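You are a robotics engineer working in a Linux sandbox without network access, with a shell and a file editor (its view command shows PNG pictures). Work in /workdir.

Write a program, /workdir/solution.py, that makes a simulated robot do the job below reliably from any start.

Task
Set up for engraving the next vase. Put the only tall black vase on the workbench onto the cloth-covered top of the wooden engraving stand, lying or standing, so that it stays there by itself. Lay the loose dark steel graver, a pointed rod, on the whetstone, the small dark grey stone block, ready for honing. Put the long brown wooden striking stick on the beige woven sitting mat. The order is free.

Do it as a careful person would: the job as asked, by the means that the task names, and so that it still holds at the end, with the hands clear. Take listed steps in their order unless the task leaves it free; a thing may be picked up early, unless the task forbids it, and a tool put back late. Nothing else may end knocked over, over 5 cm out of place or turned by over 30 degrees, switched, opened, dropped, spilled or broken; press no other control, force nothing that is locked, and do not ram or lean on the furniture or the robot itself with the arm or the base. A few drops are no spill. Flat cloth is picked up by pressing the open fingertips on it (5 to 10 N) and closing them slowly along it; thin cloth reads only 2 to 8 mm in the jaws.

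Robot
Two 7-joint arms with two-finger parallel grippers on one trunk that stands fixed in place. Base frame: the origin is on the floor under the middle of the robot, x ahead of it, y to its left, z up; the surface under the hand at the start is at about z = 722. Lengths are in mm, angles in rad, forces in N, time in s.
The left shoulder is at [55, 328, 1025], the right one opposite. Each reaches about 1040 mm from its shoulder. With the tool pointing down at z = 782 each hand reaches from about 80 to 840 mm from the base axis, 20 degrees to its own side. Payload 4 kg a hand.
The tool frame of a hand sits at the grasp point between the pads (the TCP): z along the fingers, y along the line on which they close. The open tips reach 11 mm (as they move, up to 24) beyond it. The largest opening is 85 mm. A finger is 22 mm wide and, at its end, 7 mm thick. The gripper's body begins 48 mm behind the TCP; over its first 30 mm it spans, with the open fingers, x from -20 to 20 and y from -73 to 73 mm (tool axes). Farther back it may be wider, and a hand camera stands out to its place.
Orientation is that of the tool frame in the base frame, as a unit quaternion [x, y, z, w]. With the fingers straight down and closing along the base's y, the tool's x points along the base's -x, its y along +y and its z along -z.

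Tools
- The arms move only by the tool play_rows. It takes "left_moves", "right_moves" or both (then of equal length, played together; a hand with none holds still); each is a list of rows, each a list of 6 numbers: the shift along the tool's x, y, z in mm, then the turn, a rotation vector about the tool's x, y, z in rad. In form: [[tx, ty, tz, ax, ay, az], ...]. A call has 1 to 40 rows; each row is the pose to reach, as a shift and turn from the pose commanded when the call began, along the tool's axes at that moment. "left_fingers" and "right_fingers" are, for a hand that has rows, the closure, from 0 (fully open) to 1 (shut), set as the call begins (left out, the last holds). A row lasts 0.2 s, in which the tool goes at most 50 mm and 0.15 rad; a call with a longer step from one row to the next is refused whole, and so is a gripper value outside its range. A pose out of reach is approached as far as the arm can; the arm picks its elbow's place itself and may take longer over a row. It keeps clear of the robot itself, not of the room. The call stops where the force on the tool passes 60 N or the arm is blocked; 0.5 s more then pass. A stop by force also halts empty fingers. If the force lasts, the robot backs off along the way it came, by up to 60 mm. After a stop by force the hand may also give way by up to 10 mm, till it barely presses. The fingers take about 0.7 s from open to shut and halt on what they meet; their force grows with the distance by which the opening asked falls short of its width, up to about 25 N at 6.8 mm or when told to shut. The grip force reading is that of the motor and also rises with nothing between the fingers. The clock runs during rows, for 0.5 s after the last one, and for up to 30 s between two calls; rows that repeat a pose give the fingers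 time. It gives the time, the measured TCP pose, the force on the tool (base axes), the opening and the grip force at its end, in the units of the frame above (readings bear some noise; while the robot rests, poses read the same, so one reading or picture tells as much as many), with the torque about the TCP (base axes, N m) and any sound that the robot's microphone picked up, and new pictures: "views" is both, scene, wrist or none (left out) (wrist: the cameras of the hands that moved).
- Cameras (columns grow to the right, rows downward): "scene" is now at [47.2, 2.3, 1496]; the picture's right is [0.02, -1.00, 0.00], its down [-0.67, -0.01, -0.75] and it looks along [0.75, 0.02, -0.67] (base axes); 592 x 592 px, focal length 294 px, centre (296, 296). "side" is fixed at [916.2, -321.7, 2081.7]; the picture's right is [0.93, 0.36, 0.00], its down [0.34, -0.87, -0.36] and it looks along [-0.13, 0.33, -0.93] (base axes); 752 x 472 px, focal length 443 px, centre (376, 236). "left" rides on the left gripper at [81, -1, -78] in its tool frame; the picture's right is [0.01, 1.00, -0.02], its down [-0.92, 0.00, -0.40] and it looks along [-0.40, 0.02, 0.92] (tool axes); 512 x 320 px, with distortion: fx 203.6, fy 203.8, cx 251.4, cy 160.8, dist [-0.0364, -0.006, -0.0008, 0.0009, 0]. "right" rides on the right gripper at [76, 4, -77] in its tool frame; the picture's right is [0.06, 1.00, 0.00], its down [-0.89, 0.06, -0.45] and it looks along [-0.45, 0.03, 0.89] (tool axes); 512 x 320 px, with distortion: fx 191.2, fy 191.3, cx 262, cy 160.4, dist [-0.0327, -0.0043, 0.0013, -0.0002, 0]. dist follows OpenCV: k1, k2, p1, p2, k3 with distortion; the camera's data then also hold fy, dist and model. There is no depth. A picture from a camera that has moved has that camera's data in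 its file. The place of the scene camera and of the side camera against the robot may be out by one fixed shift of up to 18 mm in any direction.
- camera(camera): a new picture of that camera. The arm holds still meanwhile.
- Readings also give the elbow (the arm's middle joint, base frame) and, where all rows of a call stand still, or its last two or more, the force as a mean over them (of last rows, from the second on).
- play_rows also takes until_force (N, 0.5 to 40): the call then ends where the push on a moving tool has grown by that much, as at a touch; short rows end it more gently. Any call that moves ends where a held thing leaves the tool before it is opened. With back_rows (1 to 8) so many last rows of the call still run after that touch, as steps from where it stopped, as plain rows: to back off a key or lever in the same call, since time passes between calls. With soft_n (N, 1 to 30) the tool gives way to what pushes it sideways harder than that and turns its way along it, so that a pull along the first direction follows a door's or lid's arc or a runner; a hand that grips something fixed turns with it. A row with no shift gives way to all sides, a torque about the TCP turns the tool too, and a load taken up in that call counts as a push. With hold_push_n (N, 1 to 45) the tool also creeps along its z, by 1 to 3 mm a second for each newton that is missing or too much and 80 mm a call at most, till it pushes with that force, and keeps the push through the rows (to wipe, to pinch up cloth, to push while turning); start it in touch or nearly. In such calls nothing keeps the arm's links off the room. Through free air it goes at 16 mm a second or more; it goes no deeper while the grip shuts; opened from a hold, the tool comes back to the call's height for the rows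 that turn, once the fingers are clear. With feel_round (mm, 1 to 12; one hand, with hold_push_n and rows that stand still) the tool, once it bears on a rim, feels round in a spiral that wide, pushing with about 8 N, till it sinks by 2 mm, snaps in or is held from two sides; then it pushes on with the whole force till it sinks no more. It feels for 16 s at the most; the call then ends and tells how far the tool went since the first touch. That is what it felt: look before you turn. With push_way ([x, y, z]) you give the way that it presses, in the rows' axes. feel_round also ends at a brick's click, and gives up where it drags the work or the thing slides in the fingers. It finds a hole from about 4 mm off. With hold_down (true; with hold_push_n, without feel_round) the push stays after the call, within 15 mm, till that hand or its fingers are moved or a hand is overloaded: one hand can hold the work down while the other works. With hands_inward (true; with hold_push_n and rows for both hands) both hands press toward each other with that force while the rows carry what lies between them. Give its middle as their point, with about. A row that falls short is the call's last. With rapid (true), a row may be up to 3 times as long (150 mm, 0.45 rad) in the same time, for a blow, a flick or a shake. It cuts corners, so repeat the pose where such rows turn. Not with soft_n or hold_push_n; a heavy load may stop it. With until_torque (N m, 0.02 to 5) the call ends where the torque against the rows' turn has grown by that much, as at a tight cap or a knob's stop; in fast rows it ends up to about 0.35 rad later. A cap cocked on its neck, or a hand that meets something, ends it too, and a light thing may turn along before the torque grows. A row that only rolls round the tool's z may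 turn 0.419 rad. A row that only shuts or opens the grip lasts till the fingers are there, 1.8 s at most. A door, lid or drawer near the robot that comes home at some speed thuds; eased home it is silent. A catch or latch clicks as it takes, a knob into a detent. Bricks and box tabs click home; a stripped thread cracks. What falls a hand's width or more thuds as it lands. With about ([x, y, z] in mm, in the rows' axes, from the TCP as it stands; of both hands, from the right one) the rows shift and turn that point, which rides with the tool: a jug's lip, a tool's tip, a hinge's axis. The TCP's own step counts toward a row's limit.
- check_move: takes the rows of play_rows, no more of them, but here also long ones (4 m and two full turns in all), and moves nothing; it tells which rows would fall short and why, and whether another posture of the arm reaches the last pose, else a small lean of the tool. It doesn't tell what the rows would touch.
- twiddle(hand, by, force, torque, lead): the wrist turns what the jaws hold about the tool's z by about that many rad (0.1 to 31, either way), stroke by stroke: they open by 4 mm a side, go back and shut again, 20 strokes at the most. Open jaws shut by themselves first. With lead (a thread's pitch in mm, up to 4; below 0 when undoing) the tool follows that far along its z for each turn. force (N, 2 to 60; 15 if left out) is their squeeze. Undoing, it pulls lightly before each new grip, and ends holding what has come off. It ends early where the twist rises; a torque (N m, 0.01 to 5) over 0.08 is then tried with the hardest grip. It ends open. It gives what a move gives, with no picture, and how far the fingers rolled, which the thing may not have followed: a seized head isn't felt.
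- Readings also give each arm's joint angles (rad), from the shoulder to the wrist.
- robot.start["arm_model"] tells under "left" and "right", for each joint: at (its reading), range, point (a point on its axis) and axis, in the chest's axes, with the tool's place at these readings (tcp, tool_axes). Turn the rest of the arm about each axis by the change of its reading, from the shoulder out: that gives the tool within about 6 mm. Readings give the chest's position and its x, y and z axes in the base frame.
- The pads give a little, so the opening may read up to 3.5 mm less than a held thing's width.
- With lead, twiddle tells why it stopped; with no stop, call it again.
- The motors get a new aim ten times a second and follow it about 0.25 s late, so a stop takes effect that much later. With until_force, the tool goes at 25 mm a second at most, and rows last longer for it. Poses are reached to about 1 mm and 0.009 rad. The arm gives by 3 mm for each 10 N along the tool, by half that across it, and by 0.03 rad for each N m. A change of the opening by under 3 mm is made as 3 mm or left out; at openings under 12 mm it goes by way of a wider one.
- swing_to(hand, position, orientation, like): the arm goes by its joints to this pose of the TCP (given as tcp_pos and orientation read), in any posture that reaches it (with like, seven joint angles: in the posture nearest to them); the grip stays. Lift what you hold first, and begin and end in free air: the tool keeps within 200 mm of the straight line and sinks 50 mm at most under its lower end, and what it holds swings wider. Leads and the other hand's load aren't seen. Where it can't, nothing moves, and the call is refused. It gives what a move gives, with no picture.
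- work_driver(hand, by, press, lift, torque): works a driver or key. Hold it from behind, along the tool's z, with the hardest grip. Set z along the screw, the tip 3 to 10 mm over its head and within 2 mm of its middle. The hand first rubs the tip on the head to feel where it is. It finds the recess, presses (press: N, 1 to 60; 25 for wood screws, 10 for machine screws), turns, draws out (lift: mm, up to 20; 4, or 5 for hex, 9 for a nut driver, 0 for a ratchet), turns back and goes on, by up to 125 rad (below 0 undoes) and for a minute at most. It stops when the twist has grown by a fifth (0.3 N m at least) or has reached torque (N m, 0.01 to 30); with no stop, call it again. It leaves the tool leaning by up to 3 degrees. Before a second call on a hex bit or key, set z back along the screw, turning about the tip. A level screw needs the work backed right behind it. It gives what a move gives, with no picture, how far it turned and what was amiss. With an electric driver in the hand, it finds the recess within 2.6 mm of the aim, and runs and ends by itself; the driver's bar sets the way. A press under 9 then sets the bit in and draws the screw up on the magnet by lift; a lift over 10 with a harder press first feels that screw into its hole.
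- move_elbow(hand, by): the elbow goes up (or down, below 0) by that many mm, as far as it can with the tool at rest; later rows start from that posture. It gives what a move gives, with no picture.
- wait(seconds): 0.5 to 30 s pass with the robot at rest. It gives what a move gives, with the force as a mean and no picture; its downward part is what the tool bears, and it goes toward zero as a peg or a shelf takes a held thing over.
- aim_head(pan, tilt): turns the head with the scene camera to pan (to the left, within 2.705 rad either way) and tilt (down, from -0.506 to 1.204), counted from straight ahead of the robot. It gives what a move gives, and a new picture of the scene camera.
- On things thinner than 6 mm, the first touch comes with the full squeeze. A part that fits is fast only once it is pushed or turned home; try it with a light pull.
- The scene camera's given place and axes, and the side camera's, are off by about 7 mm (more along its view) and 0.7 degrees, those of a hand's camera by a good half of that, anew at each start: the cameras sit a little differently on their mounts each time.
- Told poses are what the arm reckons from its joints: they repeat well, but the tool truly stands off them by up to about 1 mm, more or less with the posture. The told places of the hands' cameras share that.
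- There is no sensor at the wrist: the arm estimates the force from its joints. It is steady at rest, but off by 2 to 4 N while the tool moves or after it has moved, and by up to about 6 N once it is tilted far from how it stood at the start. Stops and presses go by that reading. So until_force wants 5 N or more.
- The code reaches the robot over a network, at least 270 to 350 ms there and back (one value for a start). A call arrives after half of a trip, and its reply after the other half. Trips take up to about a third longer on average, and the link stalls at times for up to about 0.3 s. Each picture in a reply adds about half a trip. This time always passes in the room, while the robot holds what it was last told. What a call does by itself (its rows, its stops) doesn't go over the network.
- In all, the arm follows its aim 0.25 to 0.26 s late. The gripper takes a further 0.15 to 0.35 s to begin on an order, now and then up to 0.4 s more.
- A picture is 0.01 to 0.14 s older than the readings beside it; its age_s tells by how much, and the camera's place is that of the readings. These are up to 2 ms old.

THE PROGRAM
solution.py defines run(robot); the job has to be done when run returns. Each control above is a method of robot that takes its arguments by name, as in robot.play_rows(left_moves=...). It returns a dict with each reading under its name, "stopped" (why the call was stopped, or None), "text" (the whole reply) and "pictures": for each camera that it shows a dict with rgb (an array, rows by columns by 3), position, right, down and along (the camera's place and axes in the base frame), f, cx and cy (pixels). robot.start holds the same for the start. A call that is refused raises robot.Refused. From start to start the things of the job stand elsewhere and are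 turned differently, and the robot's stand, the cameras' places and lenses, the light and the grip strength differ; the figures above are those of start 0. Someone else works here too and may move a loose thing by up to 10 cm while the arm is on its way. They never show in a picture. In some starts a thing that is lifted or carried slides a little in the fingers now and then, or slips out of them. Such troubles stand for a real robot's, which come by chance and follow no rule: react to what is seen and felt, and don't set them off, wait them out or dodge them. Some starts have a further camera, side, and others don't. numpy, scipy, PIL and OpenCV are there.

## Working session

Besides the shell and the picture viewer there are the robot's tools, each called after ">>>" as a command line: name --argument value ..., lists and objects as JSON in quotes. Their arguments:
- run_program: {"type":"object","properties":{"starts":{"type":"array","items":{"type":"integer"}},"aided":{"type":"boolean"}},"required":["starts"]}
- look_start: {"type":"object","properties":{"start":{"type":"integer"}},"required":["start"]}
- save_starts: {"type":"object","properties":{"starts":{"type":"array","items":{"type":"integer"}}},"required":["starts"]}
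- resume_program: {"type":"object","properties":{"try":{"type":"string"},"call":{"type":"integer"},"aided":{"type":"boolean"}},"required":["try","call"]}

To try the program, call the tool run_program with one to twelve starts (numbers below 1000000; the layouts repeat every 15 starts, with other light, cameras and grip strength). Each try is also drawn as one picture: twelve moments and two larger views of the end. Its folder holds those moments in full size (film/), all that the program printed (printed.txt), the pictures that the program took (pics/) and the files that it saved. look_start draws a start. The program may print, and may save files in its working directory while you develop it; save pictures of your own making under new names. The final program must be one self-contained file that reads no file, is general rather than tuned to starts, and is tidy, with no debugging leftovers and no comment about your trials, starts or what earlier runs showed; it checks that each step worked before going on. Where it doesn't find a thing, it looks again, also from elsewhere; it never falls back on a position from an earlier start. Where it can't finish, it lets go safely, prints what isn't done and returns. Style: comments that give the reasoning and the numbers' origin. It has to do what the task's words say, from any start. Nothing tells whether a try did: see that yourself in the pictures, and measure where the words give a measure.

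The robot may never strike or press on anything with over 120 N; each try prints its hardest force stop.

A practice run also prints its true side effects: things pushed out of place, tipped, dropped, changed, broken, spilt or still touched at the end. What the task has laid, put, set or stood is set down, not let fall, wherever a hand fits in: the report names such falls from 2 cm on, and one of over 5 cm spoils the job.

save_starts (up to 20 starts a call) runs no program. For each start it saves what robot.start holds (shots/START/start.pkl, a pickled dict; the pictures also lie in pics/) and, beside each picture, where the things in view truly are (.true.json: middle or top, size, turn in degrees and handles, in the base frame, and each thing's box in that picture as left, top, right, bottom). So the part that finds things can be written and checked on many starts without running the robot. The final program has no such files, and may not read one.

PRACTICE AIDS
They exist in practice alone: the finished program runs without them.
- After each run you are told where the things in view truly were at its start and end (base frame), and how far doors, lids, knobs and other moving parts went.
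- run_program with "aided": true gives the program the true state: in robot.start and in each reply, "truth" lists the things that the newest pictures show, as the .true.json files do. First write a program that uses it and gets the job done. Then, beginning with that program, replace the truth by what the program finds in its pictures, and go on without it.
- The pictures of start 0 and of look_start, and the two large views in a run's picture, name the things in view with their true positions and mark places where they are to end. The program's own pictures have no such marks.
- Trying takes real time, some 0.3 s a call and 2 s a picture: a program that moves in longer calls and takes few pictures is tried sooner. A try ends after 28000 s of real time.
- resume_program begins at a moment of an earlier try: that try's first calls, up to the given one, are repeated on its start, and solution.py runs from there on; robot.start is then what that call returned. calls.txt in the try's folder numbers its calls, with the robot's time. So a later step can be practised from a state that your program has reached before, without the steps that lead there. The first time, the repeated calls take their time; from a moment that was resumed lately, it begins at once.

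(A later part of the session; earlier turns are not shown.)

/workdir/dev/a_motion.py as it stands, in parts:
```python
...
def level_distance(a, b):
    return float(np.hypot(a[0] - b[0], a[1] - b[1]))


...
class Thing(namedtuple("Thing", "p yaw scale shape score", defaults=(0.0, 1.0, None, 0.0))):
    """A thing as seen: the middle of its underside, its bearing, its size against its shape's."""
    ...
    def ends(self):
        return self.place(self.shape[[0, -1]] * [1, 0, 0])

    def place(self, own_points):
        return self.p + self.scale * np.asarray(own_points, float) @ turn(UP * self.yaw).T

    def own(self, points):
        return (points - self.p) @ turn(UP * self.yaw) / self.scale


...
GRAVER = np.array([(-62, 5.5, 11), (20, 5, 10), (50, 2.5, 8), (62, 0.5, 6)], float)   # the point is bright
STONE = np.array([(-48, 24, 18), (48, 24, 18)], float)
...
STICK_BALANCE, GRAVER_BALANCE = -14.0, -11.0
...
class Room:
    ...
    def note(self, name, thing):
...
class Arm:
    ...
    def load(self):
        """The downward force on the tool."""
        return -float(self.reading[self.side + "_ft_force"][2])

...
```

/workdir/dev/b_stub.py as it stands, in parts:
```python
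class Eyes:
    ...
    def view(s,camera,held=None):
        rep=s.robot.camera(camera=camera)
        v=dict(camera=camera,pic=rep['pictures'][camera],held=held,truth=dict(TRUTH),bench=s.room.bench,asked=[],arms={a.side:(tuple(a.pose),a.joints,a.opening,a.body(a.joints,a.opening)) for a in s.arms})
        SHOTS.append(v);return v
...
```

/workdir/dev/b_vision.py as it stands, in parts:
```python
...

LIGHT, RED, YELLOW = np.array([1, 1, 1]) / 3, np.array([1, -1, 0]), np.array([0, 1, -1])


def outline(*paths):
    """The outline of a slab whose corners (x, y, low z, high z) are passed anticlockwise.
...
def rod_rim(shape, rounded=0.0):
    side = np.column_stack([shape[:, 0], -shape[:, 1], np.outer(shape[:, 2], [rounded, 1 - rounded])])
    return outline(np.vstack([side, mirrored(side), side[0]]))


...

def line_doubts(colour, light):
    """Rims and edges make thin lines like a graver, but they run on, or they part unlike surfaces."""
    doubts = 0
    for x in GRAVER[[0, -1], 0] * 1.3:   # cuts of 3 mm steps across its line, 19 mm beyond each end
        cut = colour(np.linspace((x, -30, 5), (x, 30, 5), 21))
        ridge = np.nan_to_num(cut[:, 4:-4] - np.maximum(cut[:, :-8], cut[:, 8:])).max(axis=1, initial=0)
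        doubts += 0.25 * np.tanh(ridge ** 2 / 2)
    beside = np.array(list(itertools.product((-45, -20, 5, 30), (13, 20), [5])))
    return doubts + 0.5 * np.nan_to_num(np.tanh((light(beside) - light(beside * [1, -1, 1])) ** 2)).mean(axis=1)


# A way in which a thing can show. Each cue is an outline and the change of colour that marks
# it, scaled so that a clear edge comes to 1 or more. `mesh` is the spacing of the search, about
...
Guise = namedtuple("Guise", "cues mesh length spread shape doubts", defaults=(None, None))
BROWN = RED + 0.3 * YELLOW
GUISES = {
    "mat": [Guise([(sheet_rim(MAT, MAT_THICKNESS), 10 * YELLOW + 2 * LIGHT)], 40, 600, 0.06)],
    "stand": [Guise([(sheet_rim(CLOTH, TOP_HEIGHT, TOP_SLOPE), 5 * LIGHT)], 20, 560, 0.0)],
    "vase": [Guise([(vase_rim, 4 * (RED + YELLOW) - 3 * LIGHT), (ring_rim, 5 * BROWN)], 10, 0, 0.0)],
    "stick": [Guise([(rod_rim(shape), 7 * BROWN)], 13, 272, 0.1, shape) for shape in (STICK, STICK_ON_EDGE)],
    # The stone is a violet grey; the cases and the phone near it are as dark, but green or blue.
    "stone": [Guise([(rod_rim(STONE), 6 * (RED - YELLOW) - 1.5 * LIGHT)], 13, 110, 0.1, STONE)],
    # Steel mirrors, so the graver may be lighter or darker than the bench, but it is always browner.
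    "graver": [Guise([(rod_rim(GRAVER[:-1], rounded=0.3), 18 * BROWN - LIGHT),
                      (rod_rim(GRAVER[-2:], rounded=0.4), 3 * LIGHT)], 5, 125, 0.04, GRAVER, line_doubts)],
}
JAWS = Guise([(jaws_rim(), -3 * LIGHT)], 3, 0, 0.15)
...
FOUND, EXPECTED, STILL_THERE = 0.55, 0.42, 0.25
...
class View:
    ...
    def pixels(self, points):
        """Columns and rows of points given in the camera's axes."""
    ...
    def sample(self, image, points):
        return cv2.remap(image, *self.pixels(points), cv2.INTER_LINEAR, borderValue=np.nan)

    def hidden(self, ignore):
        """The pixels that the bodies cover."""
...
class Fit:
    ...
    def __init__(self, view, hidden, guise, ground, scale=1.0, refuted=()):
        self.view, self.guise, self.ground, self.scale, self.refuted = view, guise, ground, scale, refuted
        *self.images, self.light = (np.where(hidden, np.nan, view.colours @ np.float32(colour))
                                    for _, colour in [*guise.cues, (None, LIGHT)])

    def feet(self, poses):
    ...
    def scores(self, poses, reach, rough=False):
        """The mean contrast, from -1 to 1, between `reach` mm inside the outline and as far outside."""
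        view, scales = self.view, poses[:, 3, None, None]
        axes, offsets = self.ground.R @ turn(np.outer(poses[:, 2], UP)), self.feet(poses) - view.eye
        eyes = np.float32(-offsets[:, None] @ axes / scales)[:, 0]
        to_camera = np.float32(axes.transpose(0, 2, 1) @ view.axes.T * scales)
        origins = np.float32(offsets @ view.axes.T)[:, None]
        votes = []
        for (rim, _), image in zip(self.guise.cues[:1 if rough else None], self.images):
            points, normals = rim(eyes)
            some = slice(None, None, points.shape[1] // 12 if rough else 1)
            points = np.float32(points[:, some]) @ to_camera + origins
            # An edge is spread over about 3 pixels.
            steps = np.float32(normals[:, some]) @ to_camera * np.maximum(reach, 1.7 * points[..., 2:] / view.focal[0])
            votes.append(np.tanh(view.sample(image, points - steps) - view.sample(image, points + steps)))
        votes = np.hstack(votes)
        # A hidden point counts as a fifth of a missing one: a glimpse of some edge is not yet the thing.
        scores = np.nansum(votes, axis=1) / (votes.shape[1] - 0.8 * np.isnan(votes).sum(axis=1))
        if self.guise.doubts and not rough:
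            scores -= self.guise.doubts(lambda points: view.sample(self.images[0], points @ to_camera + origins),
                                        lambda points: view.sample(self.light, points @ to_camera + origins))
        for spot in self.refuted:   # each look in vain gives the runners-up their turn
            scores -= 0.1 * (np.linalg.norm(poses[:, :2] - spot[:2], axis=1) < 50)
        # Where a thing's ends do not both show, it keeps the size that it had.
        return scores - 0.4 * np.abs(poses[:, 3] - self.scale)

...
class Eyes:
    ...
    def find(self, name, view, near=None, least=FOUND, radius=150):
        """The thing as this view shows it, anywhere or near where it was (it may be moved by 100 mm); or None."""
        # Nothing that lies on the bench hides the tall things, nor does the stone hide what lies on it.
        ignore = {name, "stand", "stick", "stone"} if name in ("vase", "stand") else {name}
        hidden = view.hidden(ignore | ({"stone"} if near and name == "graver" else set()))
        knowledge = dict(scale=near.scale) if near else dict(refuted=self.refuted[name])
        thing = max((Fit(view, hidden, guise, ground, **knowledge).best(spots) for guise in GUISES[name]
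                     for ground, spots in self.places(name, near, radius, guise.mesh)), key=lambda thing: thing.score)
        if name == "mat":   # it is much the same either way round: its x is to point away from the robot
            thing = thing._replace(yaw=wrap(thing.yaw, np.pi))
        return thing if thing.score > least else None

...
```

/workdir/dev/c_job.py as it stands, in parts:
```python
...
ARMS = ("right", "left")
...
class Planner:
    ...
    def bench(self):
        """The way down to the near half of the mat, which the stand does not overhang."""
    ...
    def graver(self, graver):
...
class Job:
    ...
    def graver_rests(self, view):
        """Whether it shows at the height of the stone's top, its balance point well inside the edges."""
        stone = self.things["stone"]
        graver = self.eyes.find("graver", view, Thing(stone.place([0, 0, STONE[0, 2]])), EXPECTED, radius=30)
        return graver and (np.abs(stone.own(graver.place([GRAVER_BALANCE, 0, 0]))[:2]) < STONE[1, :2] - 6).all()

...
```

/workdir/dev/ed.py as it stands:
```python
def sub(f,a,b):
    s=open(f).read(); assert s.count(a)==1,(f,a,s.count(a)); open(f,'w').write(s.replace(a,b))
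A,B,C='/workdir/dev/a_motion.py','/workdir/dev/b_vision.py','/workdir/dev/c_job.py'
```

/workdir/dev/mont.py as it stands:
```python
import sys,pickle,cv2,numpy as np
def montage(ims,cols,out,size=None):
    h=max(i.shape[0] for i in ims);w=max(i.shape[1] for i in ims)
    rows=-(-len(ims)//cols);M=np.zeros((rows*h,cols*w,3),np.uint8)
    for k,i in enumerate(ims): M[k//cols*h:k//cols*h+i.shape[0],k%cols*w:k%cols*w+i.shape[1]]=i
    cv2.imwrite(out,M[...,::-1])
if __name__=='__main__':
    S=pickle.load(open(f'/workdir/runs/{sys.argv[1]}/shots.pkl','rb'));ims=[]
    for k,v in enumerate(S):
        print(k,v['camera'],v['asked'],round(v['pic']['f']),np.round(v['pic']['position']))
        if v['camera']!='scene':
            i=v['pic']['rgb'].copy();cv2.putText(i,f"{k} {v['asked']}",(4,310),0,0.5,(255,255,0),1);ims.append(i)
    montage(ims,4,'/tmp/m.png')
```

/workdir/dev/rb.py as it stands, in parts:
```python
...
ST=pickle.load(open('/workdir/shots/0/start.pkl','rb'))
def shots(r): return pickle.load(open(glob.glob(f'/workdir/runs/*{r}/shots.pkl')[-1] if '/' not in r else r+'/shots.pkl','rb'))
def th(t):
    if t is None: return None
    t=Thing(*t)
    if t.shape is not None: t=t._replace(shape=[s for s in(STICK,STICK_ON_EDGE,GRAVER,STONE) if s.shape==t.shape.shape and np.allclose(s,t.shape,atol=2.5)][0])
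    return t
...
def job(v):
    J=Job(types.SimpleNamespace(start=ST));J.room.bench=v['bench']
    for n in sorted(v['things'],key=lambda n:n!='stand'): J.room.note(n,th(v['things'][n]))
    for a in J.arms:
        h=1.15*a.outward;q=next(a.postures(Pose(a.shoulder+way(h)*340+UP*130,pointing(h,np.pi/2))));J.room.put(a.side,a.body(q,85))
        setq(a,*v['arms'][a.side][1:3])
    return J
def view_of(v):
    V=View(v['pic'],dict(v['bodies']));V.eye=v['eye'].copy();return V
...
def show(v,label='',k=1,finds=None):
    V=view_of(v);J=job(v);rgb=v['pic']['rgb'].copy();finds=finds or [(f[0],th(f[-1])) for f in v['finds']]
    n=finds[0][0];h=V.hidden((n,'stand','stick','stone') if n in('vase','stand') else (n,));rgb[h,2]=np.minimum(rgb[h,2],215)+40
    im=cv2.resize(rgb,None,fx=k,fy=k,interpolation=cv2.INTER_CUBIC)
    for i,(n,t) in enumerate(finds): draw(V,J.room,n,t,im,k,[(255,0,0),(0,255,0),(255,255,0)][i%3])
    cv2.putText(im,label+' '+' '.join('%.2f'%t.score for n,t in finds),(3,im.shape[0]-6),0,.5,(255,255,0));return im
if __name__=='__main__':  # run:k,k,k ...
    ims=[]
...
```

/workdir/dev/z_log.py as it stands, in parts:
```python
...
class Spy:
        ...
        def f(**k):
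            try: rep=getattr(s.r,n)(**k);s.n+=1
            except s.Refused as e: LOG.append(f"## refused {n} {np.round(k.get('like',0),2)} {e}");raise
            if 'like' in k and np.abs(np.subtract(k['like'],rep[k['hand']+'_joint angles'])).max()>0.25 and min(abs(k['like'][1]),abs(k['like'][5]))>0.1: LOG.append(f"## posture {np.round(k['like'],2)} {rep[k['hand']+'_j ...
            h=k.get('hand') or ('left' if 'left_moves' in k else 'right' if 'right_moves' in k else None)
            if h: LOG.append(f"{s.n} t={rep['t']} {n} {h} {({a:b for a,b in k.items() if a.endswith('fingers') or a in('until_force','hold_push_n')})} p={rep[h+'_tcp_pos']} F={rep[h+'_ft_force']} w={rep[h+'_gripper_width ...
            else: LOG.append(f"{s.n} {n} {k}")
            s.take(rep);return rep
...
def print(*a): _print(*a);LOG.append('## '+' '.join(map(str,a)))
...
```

View /tmp/m.png

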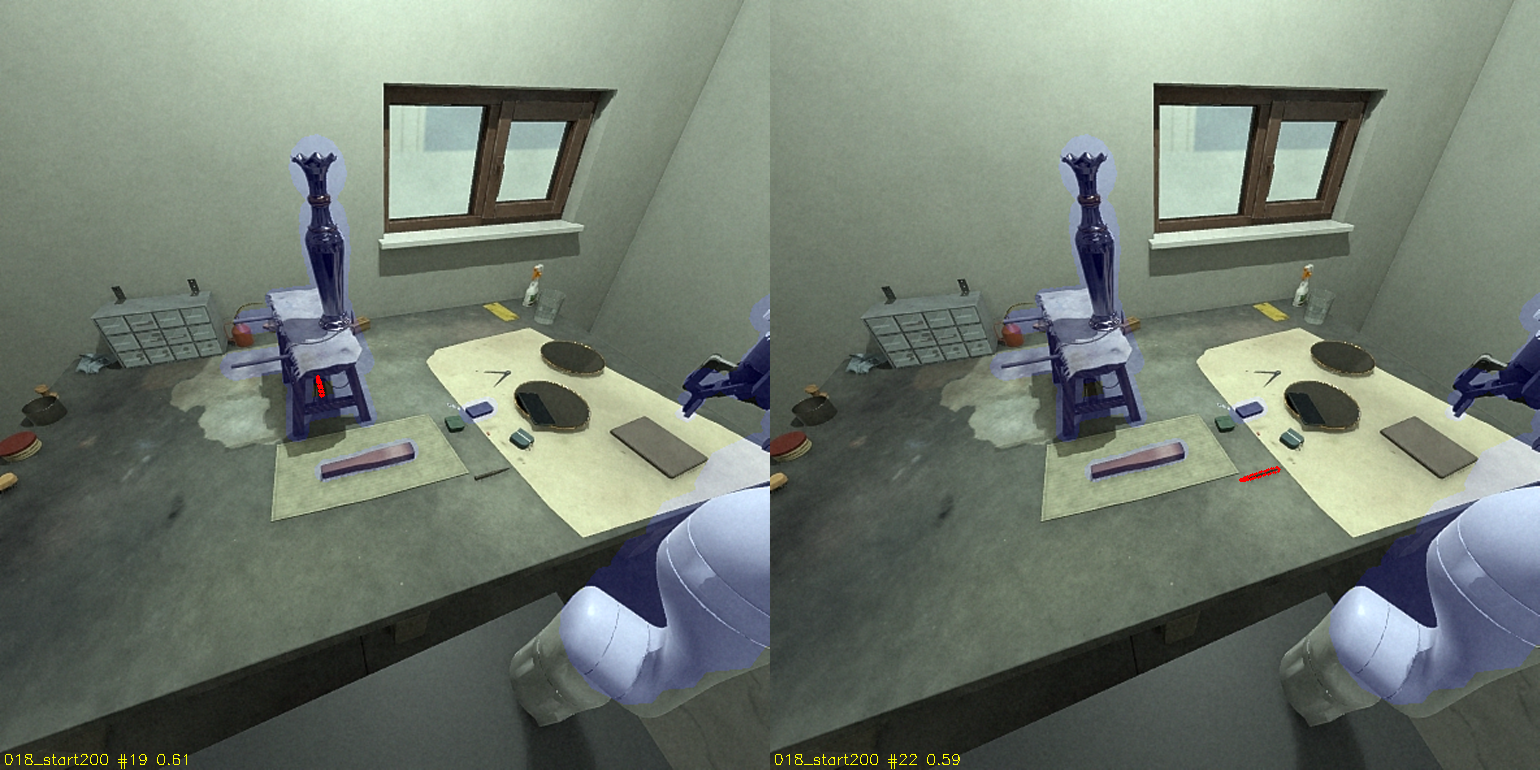

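```bash
cd /workdir && for n in graver stone stick vase mat stand; do for k in "all" "150.*/0.42" "10 .*/0.25" "30"; do echo -n "$n $k: "; cat runs/01[5-8]_*/log.txt | grep -E "see .* $n $k" | sed -E 's/.*s=([0-9.-]+)\/.*/\1/' | sort -n | awk '{a[NR]=$1} END{printf "n=%d low:",NR; for(i=1;i<=8&&i<=NR;i++) printf " %s",a[i]; printf " med %s\n",a[int((NR+1)/2)]}'; done; done | grep -v n=0
cat > /tmp/t.py <<'E'
exec(open('/workdir/dev/rb.py').read().split("if __name__")[0])
E=[];F=[]
for r in sorted(glob.glob('/workdir/runs/01[5-8]_*')):
    if not os.path.exists(r+'/shots.pkl'): continue
    S=shots(r)
    k=[i for i,v in enumerate(S) if v['camera'] in ARMS and v['finds'] and v['finds'][0][0]=='stone'][0];v=S[k]
    J=job(v);st=J.room.note('stone',th(v['finds'][0][-1]));V=view_of(v)
    g=J.eyes.find('graver',V,Thing(st.place([0,0,18])),-9,radius=30)
    E.append((round(float(g.score),2),bool((np.abs(st.own(g.place([GRAVER_BALANCE,0,0]))[:2])<STONE[1,:2]-6).all())))
    g=J.eyes.find('graver',V,Thing(st.p),-9,radius=330)
    true=th([f for w in S for f in w['finds'] if f[0]=='graver' and f[3]==10][0][-1])
    if level_distance(g.p,true.p)>50: F.append((round(float(g.score),2),r[-12:],k,J.things['mat'].own(g.p).round()[:2].tolist()))
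print(sorted(E)[-12:]);print(*sorted(F)[-8:],sep='\n')
E
timeout 550 python3 /tmp/t.py
```

```text
graver all: n=40 low: 0.58 0.59 0.59 0.61 0.62 0.63 0.64 0.65 med 0.70
graver 150.*/0.42: n=39 low: 0.59 0.61 0.64 0.64 0.65 0.65 0.66 0.67 med 0.77
graver 10 .*/0.25: n=39 low: 0.55 0.57 0.57 0.59 0.61 0.61 0.62 0.63 med 0.74
graver 30: n=79 low: 0.29 0.55 0.57 0.57 0.57 0.57 0.58 0.59 med 0.66
stone all: n=118 low: 0.67 0.70 0.70 0.76 0.76 0.76 0.77 0.77 med 0.86
stone 150.*/0.42: n=157 low: 0.57 0.60 0.62 0.62 0.63 0.63 0.63 0.64 med 0.78
stone 10 .*/0.25: n=39 low: 0.43 0.46 0.59 0.60 0.60 0.61 0.62 0.62 med 0.68
stick all: n=125 low: 0.76 0.76 0.77 0.77 0.79 0.79 0.79 0.79 med 0.84
stick 150.*/0.42: n=166 low: 0.52 0.52 0.60 0.61 0.62 0.69 0.70 0.70 med 0.83
stick 10 .*/0.25: n=70 low: 0.65 0.66 0.67 0.67 0.68 0.69 0.70 0.71 med 0.78
vase all: n=232 low: 0.73 0.73 0.73 0.73 0.76 0.76 0.77 0.77 med 0.87
vase 150.*/0.42: n=76 low: 0.62 0.66 0.68 0.71 0.72 0.73 0.73 0.73 med 0.78
vase 10 .*/0.25: n=152 low: 0.48 0.50 0.51 0.51 0.53 0.55 0.55 0.56 med 0.70
mat all: n=203 low: 0.70 0.71 0.71 0.71 0.71 0.71 0.71 0.71 med 0.81
mat 150.*/0.42: n=39 low: 0.69 0.69 0.70 0.72 0.73 0.73 0.74 0.74 med 0.77
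stand all: n=78 low: 0.75 0.76 0.78 0.82 0.82 0.83 0.83 0.83 med 0.93
stand 150.*/0.42: n=39 low: 0.68 0.70 0.70 0.73 0.73 0.73 0.74 0.74 med 0.77
stand 10 .*/0.25: n=49 low: 0.55 0.56 0.69 0.72 0.74 0.75 0.75 0.75 med 0.89
[(0.39, False), (0.4, False), (0.4, True), (0.41, False), (0.42, False), (0.42, False), (0.46, False), (0.46, False), (0.46, False), (0.47, False), (0.47, False), (0.53, False)]
(0.57, '/016_start54', 26, [44.0, -463.0])
(0.57, '018_start204', 27, [44.0, -477.0])
(0.58, '/016_start57', 27, [61.0, -572.0])
(0.58, '017_start107', 27, [-75.0, -681.0])
(0.58, 's/016_start6', 32, [27.0, -443.0])
(0.6, '/015_start47', 26, [-41.0, -636.0])
(0.66, '018_start203', 24, [-60.0, -606.0])
(0.68, '017_start102', 21, [-48.0, -620.0])
```

```bash
cd /workdir && cat > /tmp/t.py <<'E'
exec(open('/workdir/dev/rb.py').read().split("if __name__")[0])
D=[]
for r in sorted(glob.glob('/workdir/runs/01[5-8]_*')):
    if not os.path.exists(r+'/shots.pkl'): continue
    S=shots(r)
    k=[i for i,v in enumerate(S) if v['camera']=='scene' and v['finds'] and v['finds'][0][0]=='graver'][0];v=S[k]
    true=th([f for w in S for f in w['finds'] if f[0]=='graver' and f[3]==10][0][-1])
    close=[w for w in S if w['camera'] in ARMS and any(f[0] in('graver','stone') for f in w['finds'])]
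    D.append((r[-8:],v,tuple(true),close))
pickle.dump(D,open('/workdir/dev/grav.pkl','wb'))
for r,v,true,_ in D:
    true=th(true);J=job(v);V=view_of(v);o=[]
    for i in range(3):
        g=J.eyes.find('graver',V,None,-9);J.eyes.refuted['graver']+=[g.p]*9
        o.append(('T %.2f'%g.score) if level_distance(g.p,true.p)<70 else '%.2f %s'%(g.score,J.things['mat'].own(g.p).round()[:2].astype(int).tolist()))
    print(r,' | '.join(o))
E
timeout 560 python3 /tmp/t.py
```

```text
_start47 T 0.85 | 0.49 [-75, -687] | 0.46 [342, 137]
_start48 T 0.76 | 0.63 [-66, -653] | 0.60 [744, -69]
_start49 T 0.67 | 0.56 [-62, -663] | 0.47 [387, 144]
_start51 T 0.71 | 0.54 [697, -158] | 0.51 [-69, -664]
_start52 T 0.77 | 0.59 [-65, -656] | 0.54 [747, -79]
_start53 T 0.75 | 0.54 [723, -168] | 0.52 [-74, -711]
_start60 T 0.70 | 0.62 [-62, -650] | 0.54 [-72, -705]
_start65 T 0.69 | 0.55 [-65, -665] | 0.53 [378, 89]
_start54 T 0.69 | 0.53 [234, -618] | 0.52 [-76, -694]
_start55 T 0.66 | 0.55 [-74, -678] | 0.47 [350, 133]
_start56 T 0.69 | 0.62 [716, -99] | 0.48 [716, -162]
_start57 T 0.68 | 0.62 [362, 96] | 0.51 [411, 107]
_start58 T 0.87 | 0.55 [697, -111] | 0.49 [21, -424]
_start59 T 0.76 | 0.58 [-65, -662] | 0.56 [21, -422]
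6_start6 T 0.65 | 0.51 [-73, -706] | 0.49 [-66, -657]
_start67 T 0.82 | 0.56 [-59, -644] | 0.55 [743, -75]
start101 T 0.59 | 0.54 [713, -106] | 0.51 [-62, -651]
start102 T 0.58 | 0.49 [-57, -650] | 0.46 [368, 90]
start103 T 0.75 | 0.54 [367, 124] | 0.49 [691, -110]
start104 T 0.78 | 0.61 [-67, -655] | 0.56 [19, -421]
start105 T 0.62 | 0.60 [341, 117] | 0.56 [393, 120]
start106 T 0.65 | 0.49 [-69, -674] | 0.47 [343, 118]
start107 T 0.81 | 0.57 [-67, -657] | 0.47 [-103, -515]
start108 T 0.78 | 0.63 [-63, -655] | 0.52 [737, -69]
start109 T 0.63 | 0.51 [-65, -661] | 0.47 [-42, -491]
start110 T 0.72 | 0.60 [394, 88] | 0.58 [341, 86]
start111 T 0.66 | 0.52 [685, -163] | 0.49 [27, -433]
start112 T 0.64 | 0.50 [-406, 491] | 0.49 [-58, -646]
start199 T 0.66 | 0.51 [-63, -658] | 0.49 [721, -165]
start200 0.61 [390, 88] | 0.59 [339, 88] | T 0.59
start201 T 0.73 | 0.59 [-66, -660] | 0.54 [20, -422]
start202 T 0.73 | 0.59 [746, -79] | 0.51 [438, 148]
start203 T 0.76 | 0.58 [727, -172] | 0.52 [-76, -686]
start204 T 0.71 | 0.52 [-72, -722] | 0.51 [80, -558]
start205 T 0.71 | 0.62 [344, 119] | 0.55 [21, -420]
start206 T 0.67 | 0.62 [728, -102] | 0.58 [-64, -654]
start208 T 0.85 | 0.53 [-72, -714] | 0.51 [695, -104]
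start209 T 0.70 | 0.61 [-65, -658] | 0.52 [22, -418]
start224 T 0.79 | 0.54 [-63, -659] | 0.51 [21, -426]
```

```bash
cd /workdir && cat > dev/gv.py <<'E'
# graver margins: true against false fits, head (h) or close (c) views
exec(open('/workdir/dev/rb.py').read().split("if __name__")[0])
D=pickle.load(open('/workdir/dev/grav.pkl','rb'))
def crop(v,V,J,g,label):
    u,w=V.pixels((g.p-V.eye)@V.axes.T);h=int(110*V.focal[0]/np.linalg.norm(g.p-V.eye));k=130/h
    im=cv2.resize(v['pic']['rgb'],None,fx=k,fy=k,interpolation=cv2.INTER_CUBIC)
    for e,c in zip(g.ends(),((255,0,0),(0,255,0))):
        a,b=V.pixels((e-V.eye)@V.axes.T);cv2.circle(im,(int((a+.5)*k),int((b+.5)*k)),3,c,1)
    im=cv2.getRectSubPix(im,(260,260),(float(u*k),float(w*k)));cv2.putText(im,label+' %.2f'%g.score,(3,14),0,.5,(255,255,0));return im
T=[];F=[];ON=[];EM=[];M=[]
for r,v,true,close in D:
    true=th(true)
    if sys.argv[1]=='h':
        J=job(v);V=view_of(v);t=f=None
        for i in range(4):
            g=J.eyes.find('graver',V,None,-9);J.eyes.refuted['graver']+=[g.p]*9
            if level_distance(g.p,true.p)<70: t=t or g
            else: f=f or g
            if t and f: break
        T.append((t.score,crop(v,V,J,t,r)));F.append((f.score,crop(v,V,J,f,r)));M.append(t.score-f.score)
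    else:
        v=close[0];J=job(v);st=J.room.note('stone',th(v['finds'][0][-1]));V=view_of(v)
        g=J.eyes.find('graver',V,Thing(st.place([0,0,18])),-9,radius=30);EM.append((g.score,crop(v,V,J,g,r)))
        g=J.eyes.find('graver',V,Thing(J.things['mat'].place([0,-580,0])),-9,radius=200);F.append((g.score,crop(v,V,J,g,r)))
        for v in close:
            for f in v['finds']:
                if f[0]=='graver' and f[2]==.42 and f[-1][-1]>.4:
                    J=job(v);V=view_of(v);g=J.eyes.find('graver',V,th(f[1]),-9,radius=min(f[3],40))
                    (T if f[3]==150 else ON).append((g.score,crop(v,V,J,g,r)))
ims=[]
for n,L,s in(('true',T,1),('false',F,-1),('on stone',ON,1),('empty',EM,-1)):
    if L: L.sort(key=lambda x:s*x[0]);print(n,np.round([x[0] for x in L[:10]],2),'med %.2f'%L[len(L)//2][0]);ims+=[x[1] for x in L[:6]]
print('margins',np.round(sorted(M)[:6],2));montage(ims,6,'/tmp/m.png')
E
timeout 560 python3 dev/gv.py c
```

```text
true [0.59 0.61 0.64 0.64 0.65 0.65 0.66 0.67 0.68 0.68] med 0.77
false [0.68 0.66 0.6  0.59 0.58 0.58 0.57 0.57 0.54 0.54] med 0.49
on stone [0.55 0.57 0.57 0.57 0.57 0.58 0.59 0.6  0.6  0.6 ] med 0.66
empty [0.53 0.47 0.47 0.46 0.46 0.46 0.42 0.42 0.41 0.4 ] med 0.26
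margins []
```

View /tmp/m.png

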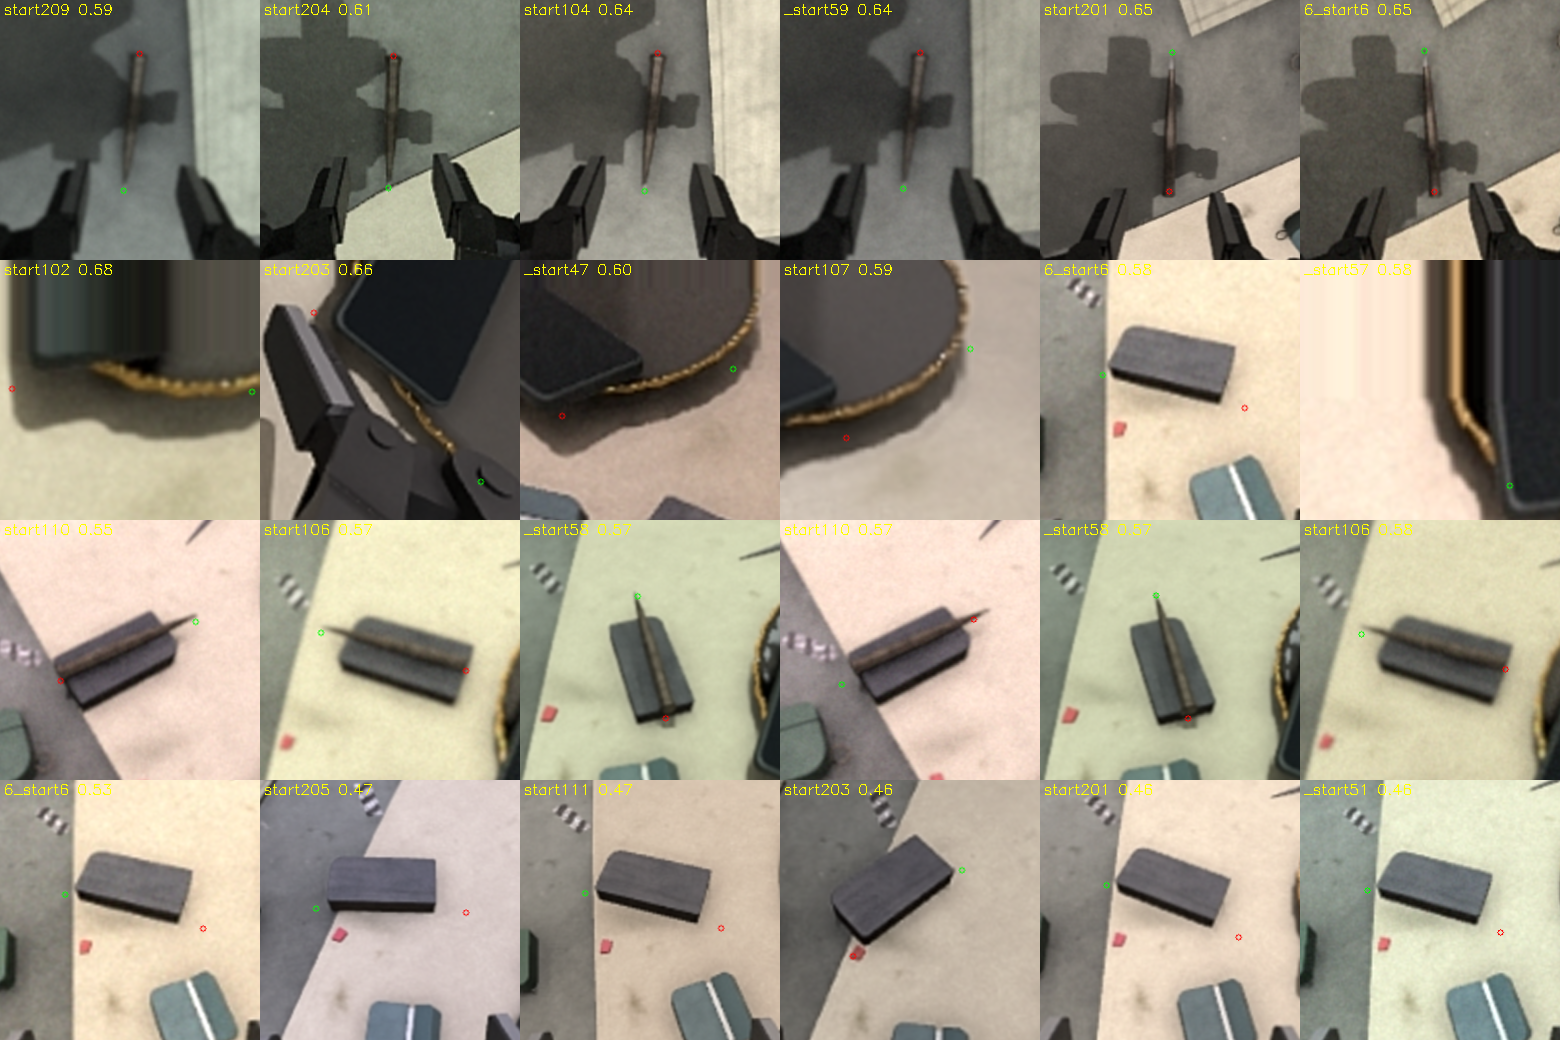

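```bash
cd /workdir && cp dev/b_vision.py /tmp/b_old.py && cat > /tmp/t.py <<'E'
exec(open('/workdir/dev/rb.py').read().split("if __name__")[0])
D=pickle.load(open('/workdir/dev/grav.pkl','rb'));C=[]
X,Y=np.meshgrid(np.arange(-100,101,2.),np.arange(-50,51,1.),indexing='ij');P=np.stack([X,Y,0*X+5],-1)
def patch(V,g):
    im=np.where(V.hidden({'graver'})[...,None],np.nan,V.colours)
    return V.sample(im,(g.place(P)-V.eye)@V.axes.T)
for r,v,true,close in D:
    true=th(true);J=job(v);V=view_of(v)
    for i in range(4):
        g=J.eyes.find('graver',V,None,-9);J.eyes.refuted['graver']+=[g.p]*9
        C.append(('hT' if level_distance(g.p,true.p)<70 else 'hF',g.score,patch(V,g)))
    v=close[0];J=job(v);V=view_of(v)
    g=J.eyes.find('graver',V,Thing(J.things['mat'].place([0,-580,0])),-9,radius=200);C.append(('cF',g.score,patch(V,g)))
    for v in close:
        for f in v['finds']:
            if f[0]=='graver' and f[2]==.42 and f[3]==150: C.append(('cT',f[-1][-1],patch(view_of(v),th(f[-1]))))
pickle.dump(C,open('/tmp/C.pkl','wb'))
E
timeout 560 python3 /tmp/t.py; cat > /tmp/u.py <<'E'
import pickle,numpy as np,warnings
warnings.simplefilter('ignore');np.set_printoptions(precision=2,suppress=True,linewidth=200)
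C=pickle.load(open('/tmp/C.pkl','rb'))
L,R,Yl=np.ones(3)/3,np.array([1,-1,0]),np.array([0,1,-1])
def at(p,xs,ys): return p[np.ix_([(x+100)//2 for x in xs],[y+50 for y in ys])].reshape(-1,3)
xs=(-46,-20,6,30)
def feats(p):
    a,b=at(p,xs,(13,20)),at(p,xs,(-13,-20));A,B=at(p,xs,(14,24,34)),at(p,xs,(-14,-24,-34));c=at(p,xs,(0,0))
    ring=np.vstack([at(p,range(-80,81,20),(-32,-16,16,32)),at(p,(-90,90),(-16,0,16))])
    d=ring-np.nanmedian(ring,0)
    return dict(light=np.nan_to_num(np.tanh(((a-b)@L)**2)).mean(),wlight=np.nan_to_num(np.tanh(((A-B)@L)**2)).mean(),wlight4=np.nan_to_num(np.tanh(((A-B)@L)**4)).mean(),hue=np.nan_to_num(np.tanh((6*(A-B)@(R+Yl))**2)).mean(),
      yel=np.nanmean((c-(a+b)/2)@Yl),ringhue=np.nan_to_num(np.tanh((6*d@(R+Yl))**2)).mean(),ringlight=np.nan_to_num(np.tanh((d@L)**2)).mean(),hid=np.isnan(d@L).mean())
F=[(k,s,feats(p)) for k,s,p in C]
for n in F[0][2]:
    print(n.ljust(10),*[f"{k} {np.nanpercentile([f[n] for kk,s,f in F if kk==k and s>.5],[0,15,50,85,100])}" for k in('hT','hF','cT','cF')])
E
python3 /tmp/u.py
```

```text
Traceback (most recent call last):
  File "/tmp/u.py", line 3, in <module>
    C=pickle.load(open('/tmp/C.pkl','rb'))
                  ~~~~^^^^^^^^^^^^^^^^^^^
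FileNotFoundError: [Errno 2] No such file or directory: '/tmp/C.pkl'
```

```bash
cd /workdir && uptime; ps aux --sort=-%cpu | head -4 | cut -c1-150; free -m; sed -i 's/range(4)/range(3)/' /tmp/t.py; time OMP_NUM_THREADS=1 OPENBLAS_NUM_THREADS=1 timeout 1500 python3 /tmp/t.py; python3 /tmp/u.py
```

```text
 08:50:21 up  6:19,  0 users,  load average: 0.90, 1.01, 0.87
USER       PID %CPU %MEM    VSZ   RSS TTY      STAT START   TIME COMMAND
root      4036  0.4  0.0      0     0 ?        I    06:56   0:31 [kdamond.0]
root         1  0.3  0.3  65548 13624 ?        S<Ll 02:30   1:29 /process_api --firecracker-init --addr 0.0.0.0:2024 --max-ws-buffer-size 32768 --bloc
               total        used        free      shared  buff/cache   available
Mem:            3984         326        3657          13         230        3658
Swap:              0           0           0
light      hT [0.   0.   0.   0.01 0.02] hF [0.   0.01 0.07 0.16 0.24] cT [0.   0.03 0.08 0.15 0.21] cF [0.   0.   0.   0.08 0.14]
wlight     hT [0.   0.   0.   0.01 0.33] hF [0.   0.01 0.09 0.4  0.42] cT [0.   0.07 0.14 0.17 0.39] cF [0.   0.   0.01 0.21 0.32]
wlight4    hT [0.   0.   0.   0.   0.33] hF [0.   0.   0.02 0.31 0.36] cT [0.   0.01 0.04 0.06 0.29] cF [0.   0.   0.   0.14 0.24]
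hue        hT [0.   0.   0.   0.01 0.08] hF [0.   0.02 0.31 0.58 0.91] cT [0.   0.01 0.02 0.03 0.16] cF [0.   0.   0.03 0.56 0.77]
yel        hT [0.02 0.03 0.05 0.07 0.1 ] hF [-0.06  0.03  0.08  0.13  0.2 ] cT [0.02 0.04 0.06 0.07 0.1 ] cF [-0.01  0.12  0.17  0.32  0.36]
ringhue    hT [0.   0.   0.   0.04 0.13] hF [0.01 0.06 0.28 0.48 0.6 ] cT [0.   0.01 0.02 0.06 0.07] cF [0.04 0.07 0.21 0.28 0.52]
ringlight  hT [0.   0.   0.01 0.02 0.26] hF [0.01 0.02 0.07 0.28 0.33] cT [0.05 0.07 0.1  0.12 0.18] cF [0.01 0.03 0.14 0.25 0.45]
hid        hT [0. 0. 0. 0. 0.] hF [0.   0.   0.   0.69 0.83] cT [0.02 0.06 0.1  0.12 0.14] cF [0.   0.   0.45 0.52 0.55]
real	7m42.881s
user	7m30.585s
sys	0m8.168s
```

```bash
cd /workdir && cat >> /tmp/u.py <<'E'
print()
for w in [(0,0,0,0),(.3,.15,0,0),(.3,.15,1,0),(.3,.3,1,0),(.5,.25,1,0),(.5,.25,2,0),(.4,.2,2,.25),(.4,.2,2,0),(.4,.4,2,0)]:
    S={k:np.sort([s-w[0]*f['ringhue']-w[1]*f['hid']-w[2]*max(0,np.nan_to_num(f['yel'])-.1)+w[3]*f['light'] for kk,s,f in F if kk==k]) for k in('hT','hF','cT','cF')}
    print(w,'hT',S['hT'][:3],'hF',S['hF'][-5:],'cT',S['cT'][:3],'cF',S['cF'][-5:])
E
python3 /tmp/u.py | tail -9
```

```text
(0, 0, 0, 0) hT [0.58 0.59 0.59] hF [0.62 0.62 0.62 0.63 0.63] cT [0.59 0.61 0.64] cF [0.58 0.59 0.6  0.66 0.68]
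(0.3, 0.15, 0, 0) hT [0.58 0.58 0.59] hF [0.51 0.52 0.52 0.52 0.52] cT [0.58 0.58 0.62] cF [0.48 0.5  0.51 0.52 0.53]
(0.3, 0.15, 1, 0) hT [0.58 0.58 0.59] hF [0.5  0.5  0.5  0.52 0.52] cT [0.58 0.58 0.62] cF [0.45 0.48 0.48 0.48 0.52]
(0.3, 0.3, 1, 0) hT [0.58 0.58 0.59] hF [0.49 0.49 0.5  0.52 0.52] cT [0.56 0.56 0.6 ] cF [0.42 0.42 0.42 0.45 0.45]
(0.5, 0.25, 1, 0) hT [0.57 0.58 0.59] hF [0.44 0.44 0.44 0.46 0.52] cT [0.56 0.56 0.6 ] cF [0.41 0.42 0.42 0.42 0.43]
(0.5, 0.25, 2, 0) hT [0.57 0.58 0.59] hF [0.43 0.43 0.44 0.46 0.52] cT [0.56 0.56 0.6 ] cF [0.39 0.41 0.42 0.42 0.43]
(0.4, 0.2, 2, 0.25) hT [0.58 0.58 0.59] hF [0.48 0.49 0.5  0.51 0.52] cT [0.58 0.59 0.63] cF [0.42 0.45 0.45 0.45 0.48]
(0.4, 0.2, 2, 0) hT [0.57 0.58 0.59] hF [0.46 0.46 0.47 0.49 0.52] cT [0.57 0.57 0.61] cF [0.42 0.45 0.45 0.45 0.48]
(0.4, 0.4, 2, 0) hT [0.57 0.58 0.59] hF [0.45 0.46 0.47 0.49 0.52] cT [0.55 0.55 0.58] cF [0.35 0.38 0.38 0.39 0.39]
```

```bash
cd /workdir/dev && cat > /tmp/e.py <<'E'
import sys; sys.path.insert(0,'/workdir/dev')
from ed import *
s=open(B).read();a=s.index('def line_doubts');b=s.index('# A way in which a thing can show.')
open(B,'w').write(s[:a]+'''def line_doubts(tints):
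    """Rims, edges and shadows make thin lines like a graver. This weighs what gives them away."""
    # They run on: cuts of 3 mm steps across the line, 19 mm beyond each end, still show a ridge.
    doubts = 0
    for x in GRAVER[[0, -1], 0] * 1.3:
        cut = tints(np.linspace((x, -30, 5), (x, 30, 5), 21)) @ STEEL
        ridge = np.nan_to_num(cut[:, 4:-4] - np.maximum(cut[:, :-8], cut[:, 8:])).max(axis=1, initial=0)
        doubts += 0.25 * np.tanh(ridge ** 2 / 2)
    # They part a light surface from a dark one, or they are brass: steel is under 10 % yellower than the bench.
    beside = np.array(list(itertools.product((-45, -20, 5, 30), (13, 20), [5])))
    left, middle, right = (tints(beside * [1, side, 1]) for side in (1, 0, -1))
    doubts += 0.5 * np.nan_to_num(np.tanh(((left - right) @ LIGHT) ** 2)).mean(axis=1)
    doubts += 1.5 * np.maximum(np.nan_to_num((middle - (left + right) / 2) @ YELLOW).mean(axis=1) - 0.1, 0)
    # They belong to other things, so the hues round them are mixed, or hidden.
    hues = tints(np.array(list(itertools.product(range(-80, 81, 32), (-32, -16, 16, 32), [5])))) @ (RED + YELLOW)
    hues -= np.nansum(hues, axis=1, keepdims=True) / np.isfinite(hues).sum(axis=1, keepdims=True).clip(1)
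    return doubts + 0.5 * np.nan_to_num(np.tanh((6 * hues) ** 2), nan=0.6).mean(axis=1)


'''+s[b:])
sub(B,'''LIGHT, RED, YELLOW = np.array([1, 1, 1]) / 3, np.array([1, -1, 0]), np.array([0, 1, -1])
''','''LIGHT, RED, YELLOW = np.array([1, 1, 1]) / 3, np.array([1, -1, 0]), np.array([0, 1, -1])
BROWN = RED + 0.3 * YELLOW
STEEL = 18 * BROWN - LIGHT   # it mirrors, so it may be lighter or darker than the bench, but it is always browner
''')
sub(B,'''BROWN = RED + 0.3 * YELLOW
GUISES''','''GRAVER_CUES = [(rod_rim(GRAVER[:-1], rounded=0.3), STEEL), (rod_rim(GRAVER[-2:], rounded=0.4), 3 * LIGHT)]
GUISES''')
sub(B,'''    # Steel mirrors, so the graver may be lighter or darker than the bench, but it is always browner.
    "graver": [Guise([(rod_rim(GRAVER[:-1], rounded=0.3), 18 * BROWN - LIGHT),
                      (rod_rim(GRAVER[-2:], rounded=0.4), 3 * LIGHT)], 5, 125, 0.04, GRAVER, line_doubts)],
''','''    "graver": [Guise(GRAVER_CUES, 5, 125, 0.04, GRAVER, line_doubts)],
    "laid graver": [Guise(GRAVER_CUES, 5, 125, 0.04, GRAVER)],   # on the stone's plain top nothing mimics it
''')
sub(B,'''        *self.images, self.light = (np.where(hidden, np.nan, view.colours @ np.float32(colour))
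                                    for _, colour in [*guise.cues, (None, LIGHT)])
''','''        self.colours = np.where(np.atleast_3d(hidden), np.nan, view.colours)
        self.images = [self.colours @ np.float32(colour) for _, colour in guise.cues]
''')
sub(B,'''            scores -= self.guise.doubts(lambda points: view.sample(self.images[0], points @ to_camera + origins),
                                        lambda points: view.sample(self.light, points @ to_camera + origins))
''','''            scores -= self.guise.doubts(lambda points: view.sample(self.colours, np.float32(points) @ to_camera + origins))
''')
sub(B,'''if near and name == "graver" else''','''if near and name.endswith("graver") else''')
sub(C,'''self.eyes.find("graver", view, Thing(stone.place([0, 0, STONE[0, 2]])), EXPECTED, radius=30)''','''self.eyes.find("laid graver", view, Thing(stone.place([0, 0, STONE[0, 2]])), EXPECTED, radius=20)''')
sub('gv.py',"J.eyes.find('graver',V,Thing(st.place([0,0,18])),-9,radius=30)","J.eyes.find('laid graver',V,Thing(st.place([0,0,18])),-9,radius=20)")
sub('gv.py',"J.eyes.find('graver',V,th(f[1]),-9,radius=min(f[3],40))","J.eyes.find('graver' if f[3]==150 else 'laid graver',V,th(f[1]),-9,radius=40 if f[3]==150 else 20)")
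E
python3 /tmp/e.py; cd ..; export OMP_NUM_THREADS=1; sed 's#/tmp/m.png#/tmp/h.png#' dev/gv.py > /tmp/gvh.py; (timeout 560 python3 /tmp/gvh.py h > /tmp/h.txt 2>&1 &) ; timeout 560 python3 dev/gv.py c; while pgrep -f gvh.py >/dev/null; do sleep 3; [ -s /tmp/h.txt ] && break; done; cat /tmp/h.txt
```

```text
true [0.56 0.56 0.6  0.61 0.61 0.62 0.63 0.64 0.64 0.65] med 0.75
false [0.52 0.45 0.44 0.43 0.42 0.42 0.4  0.4  0.4  0.4 ] med 0.32
on stone [0.61 0.61 0.61 0.61 0.62 0.63 0.63 0.63 0.63 0.63] med 0.67
empty [0.34 0.34 0.33 0.33 0.33 0.32 0.31 0.31 0.31 0.31] med 0.27
margins []
true [0.58 0.58 0.59 0.62 0.63 0.63 0.63 0.64 0.64 0.66] med 0.70
false [0.52 0.49 0.48 0.47 0.46 0.46 0.45 0.45 0.44 0.44] med 0.42
margins [0.16 0.18 0.19 0.19 0.19 0.21]
```

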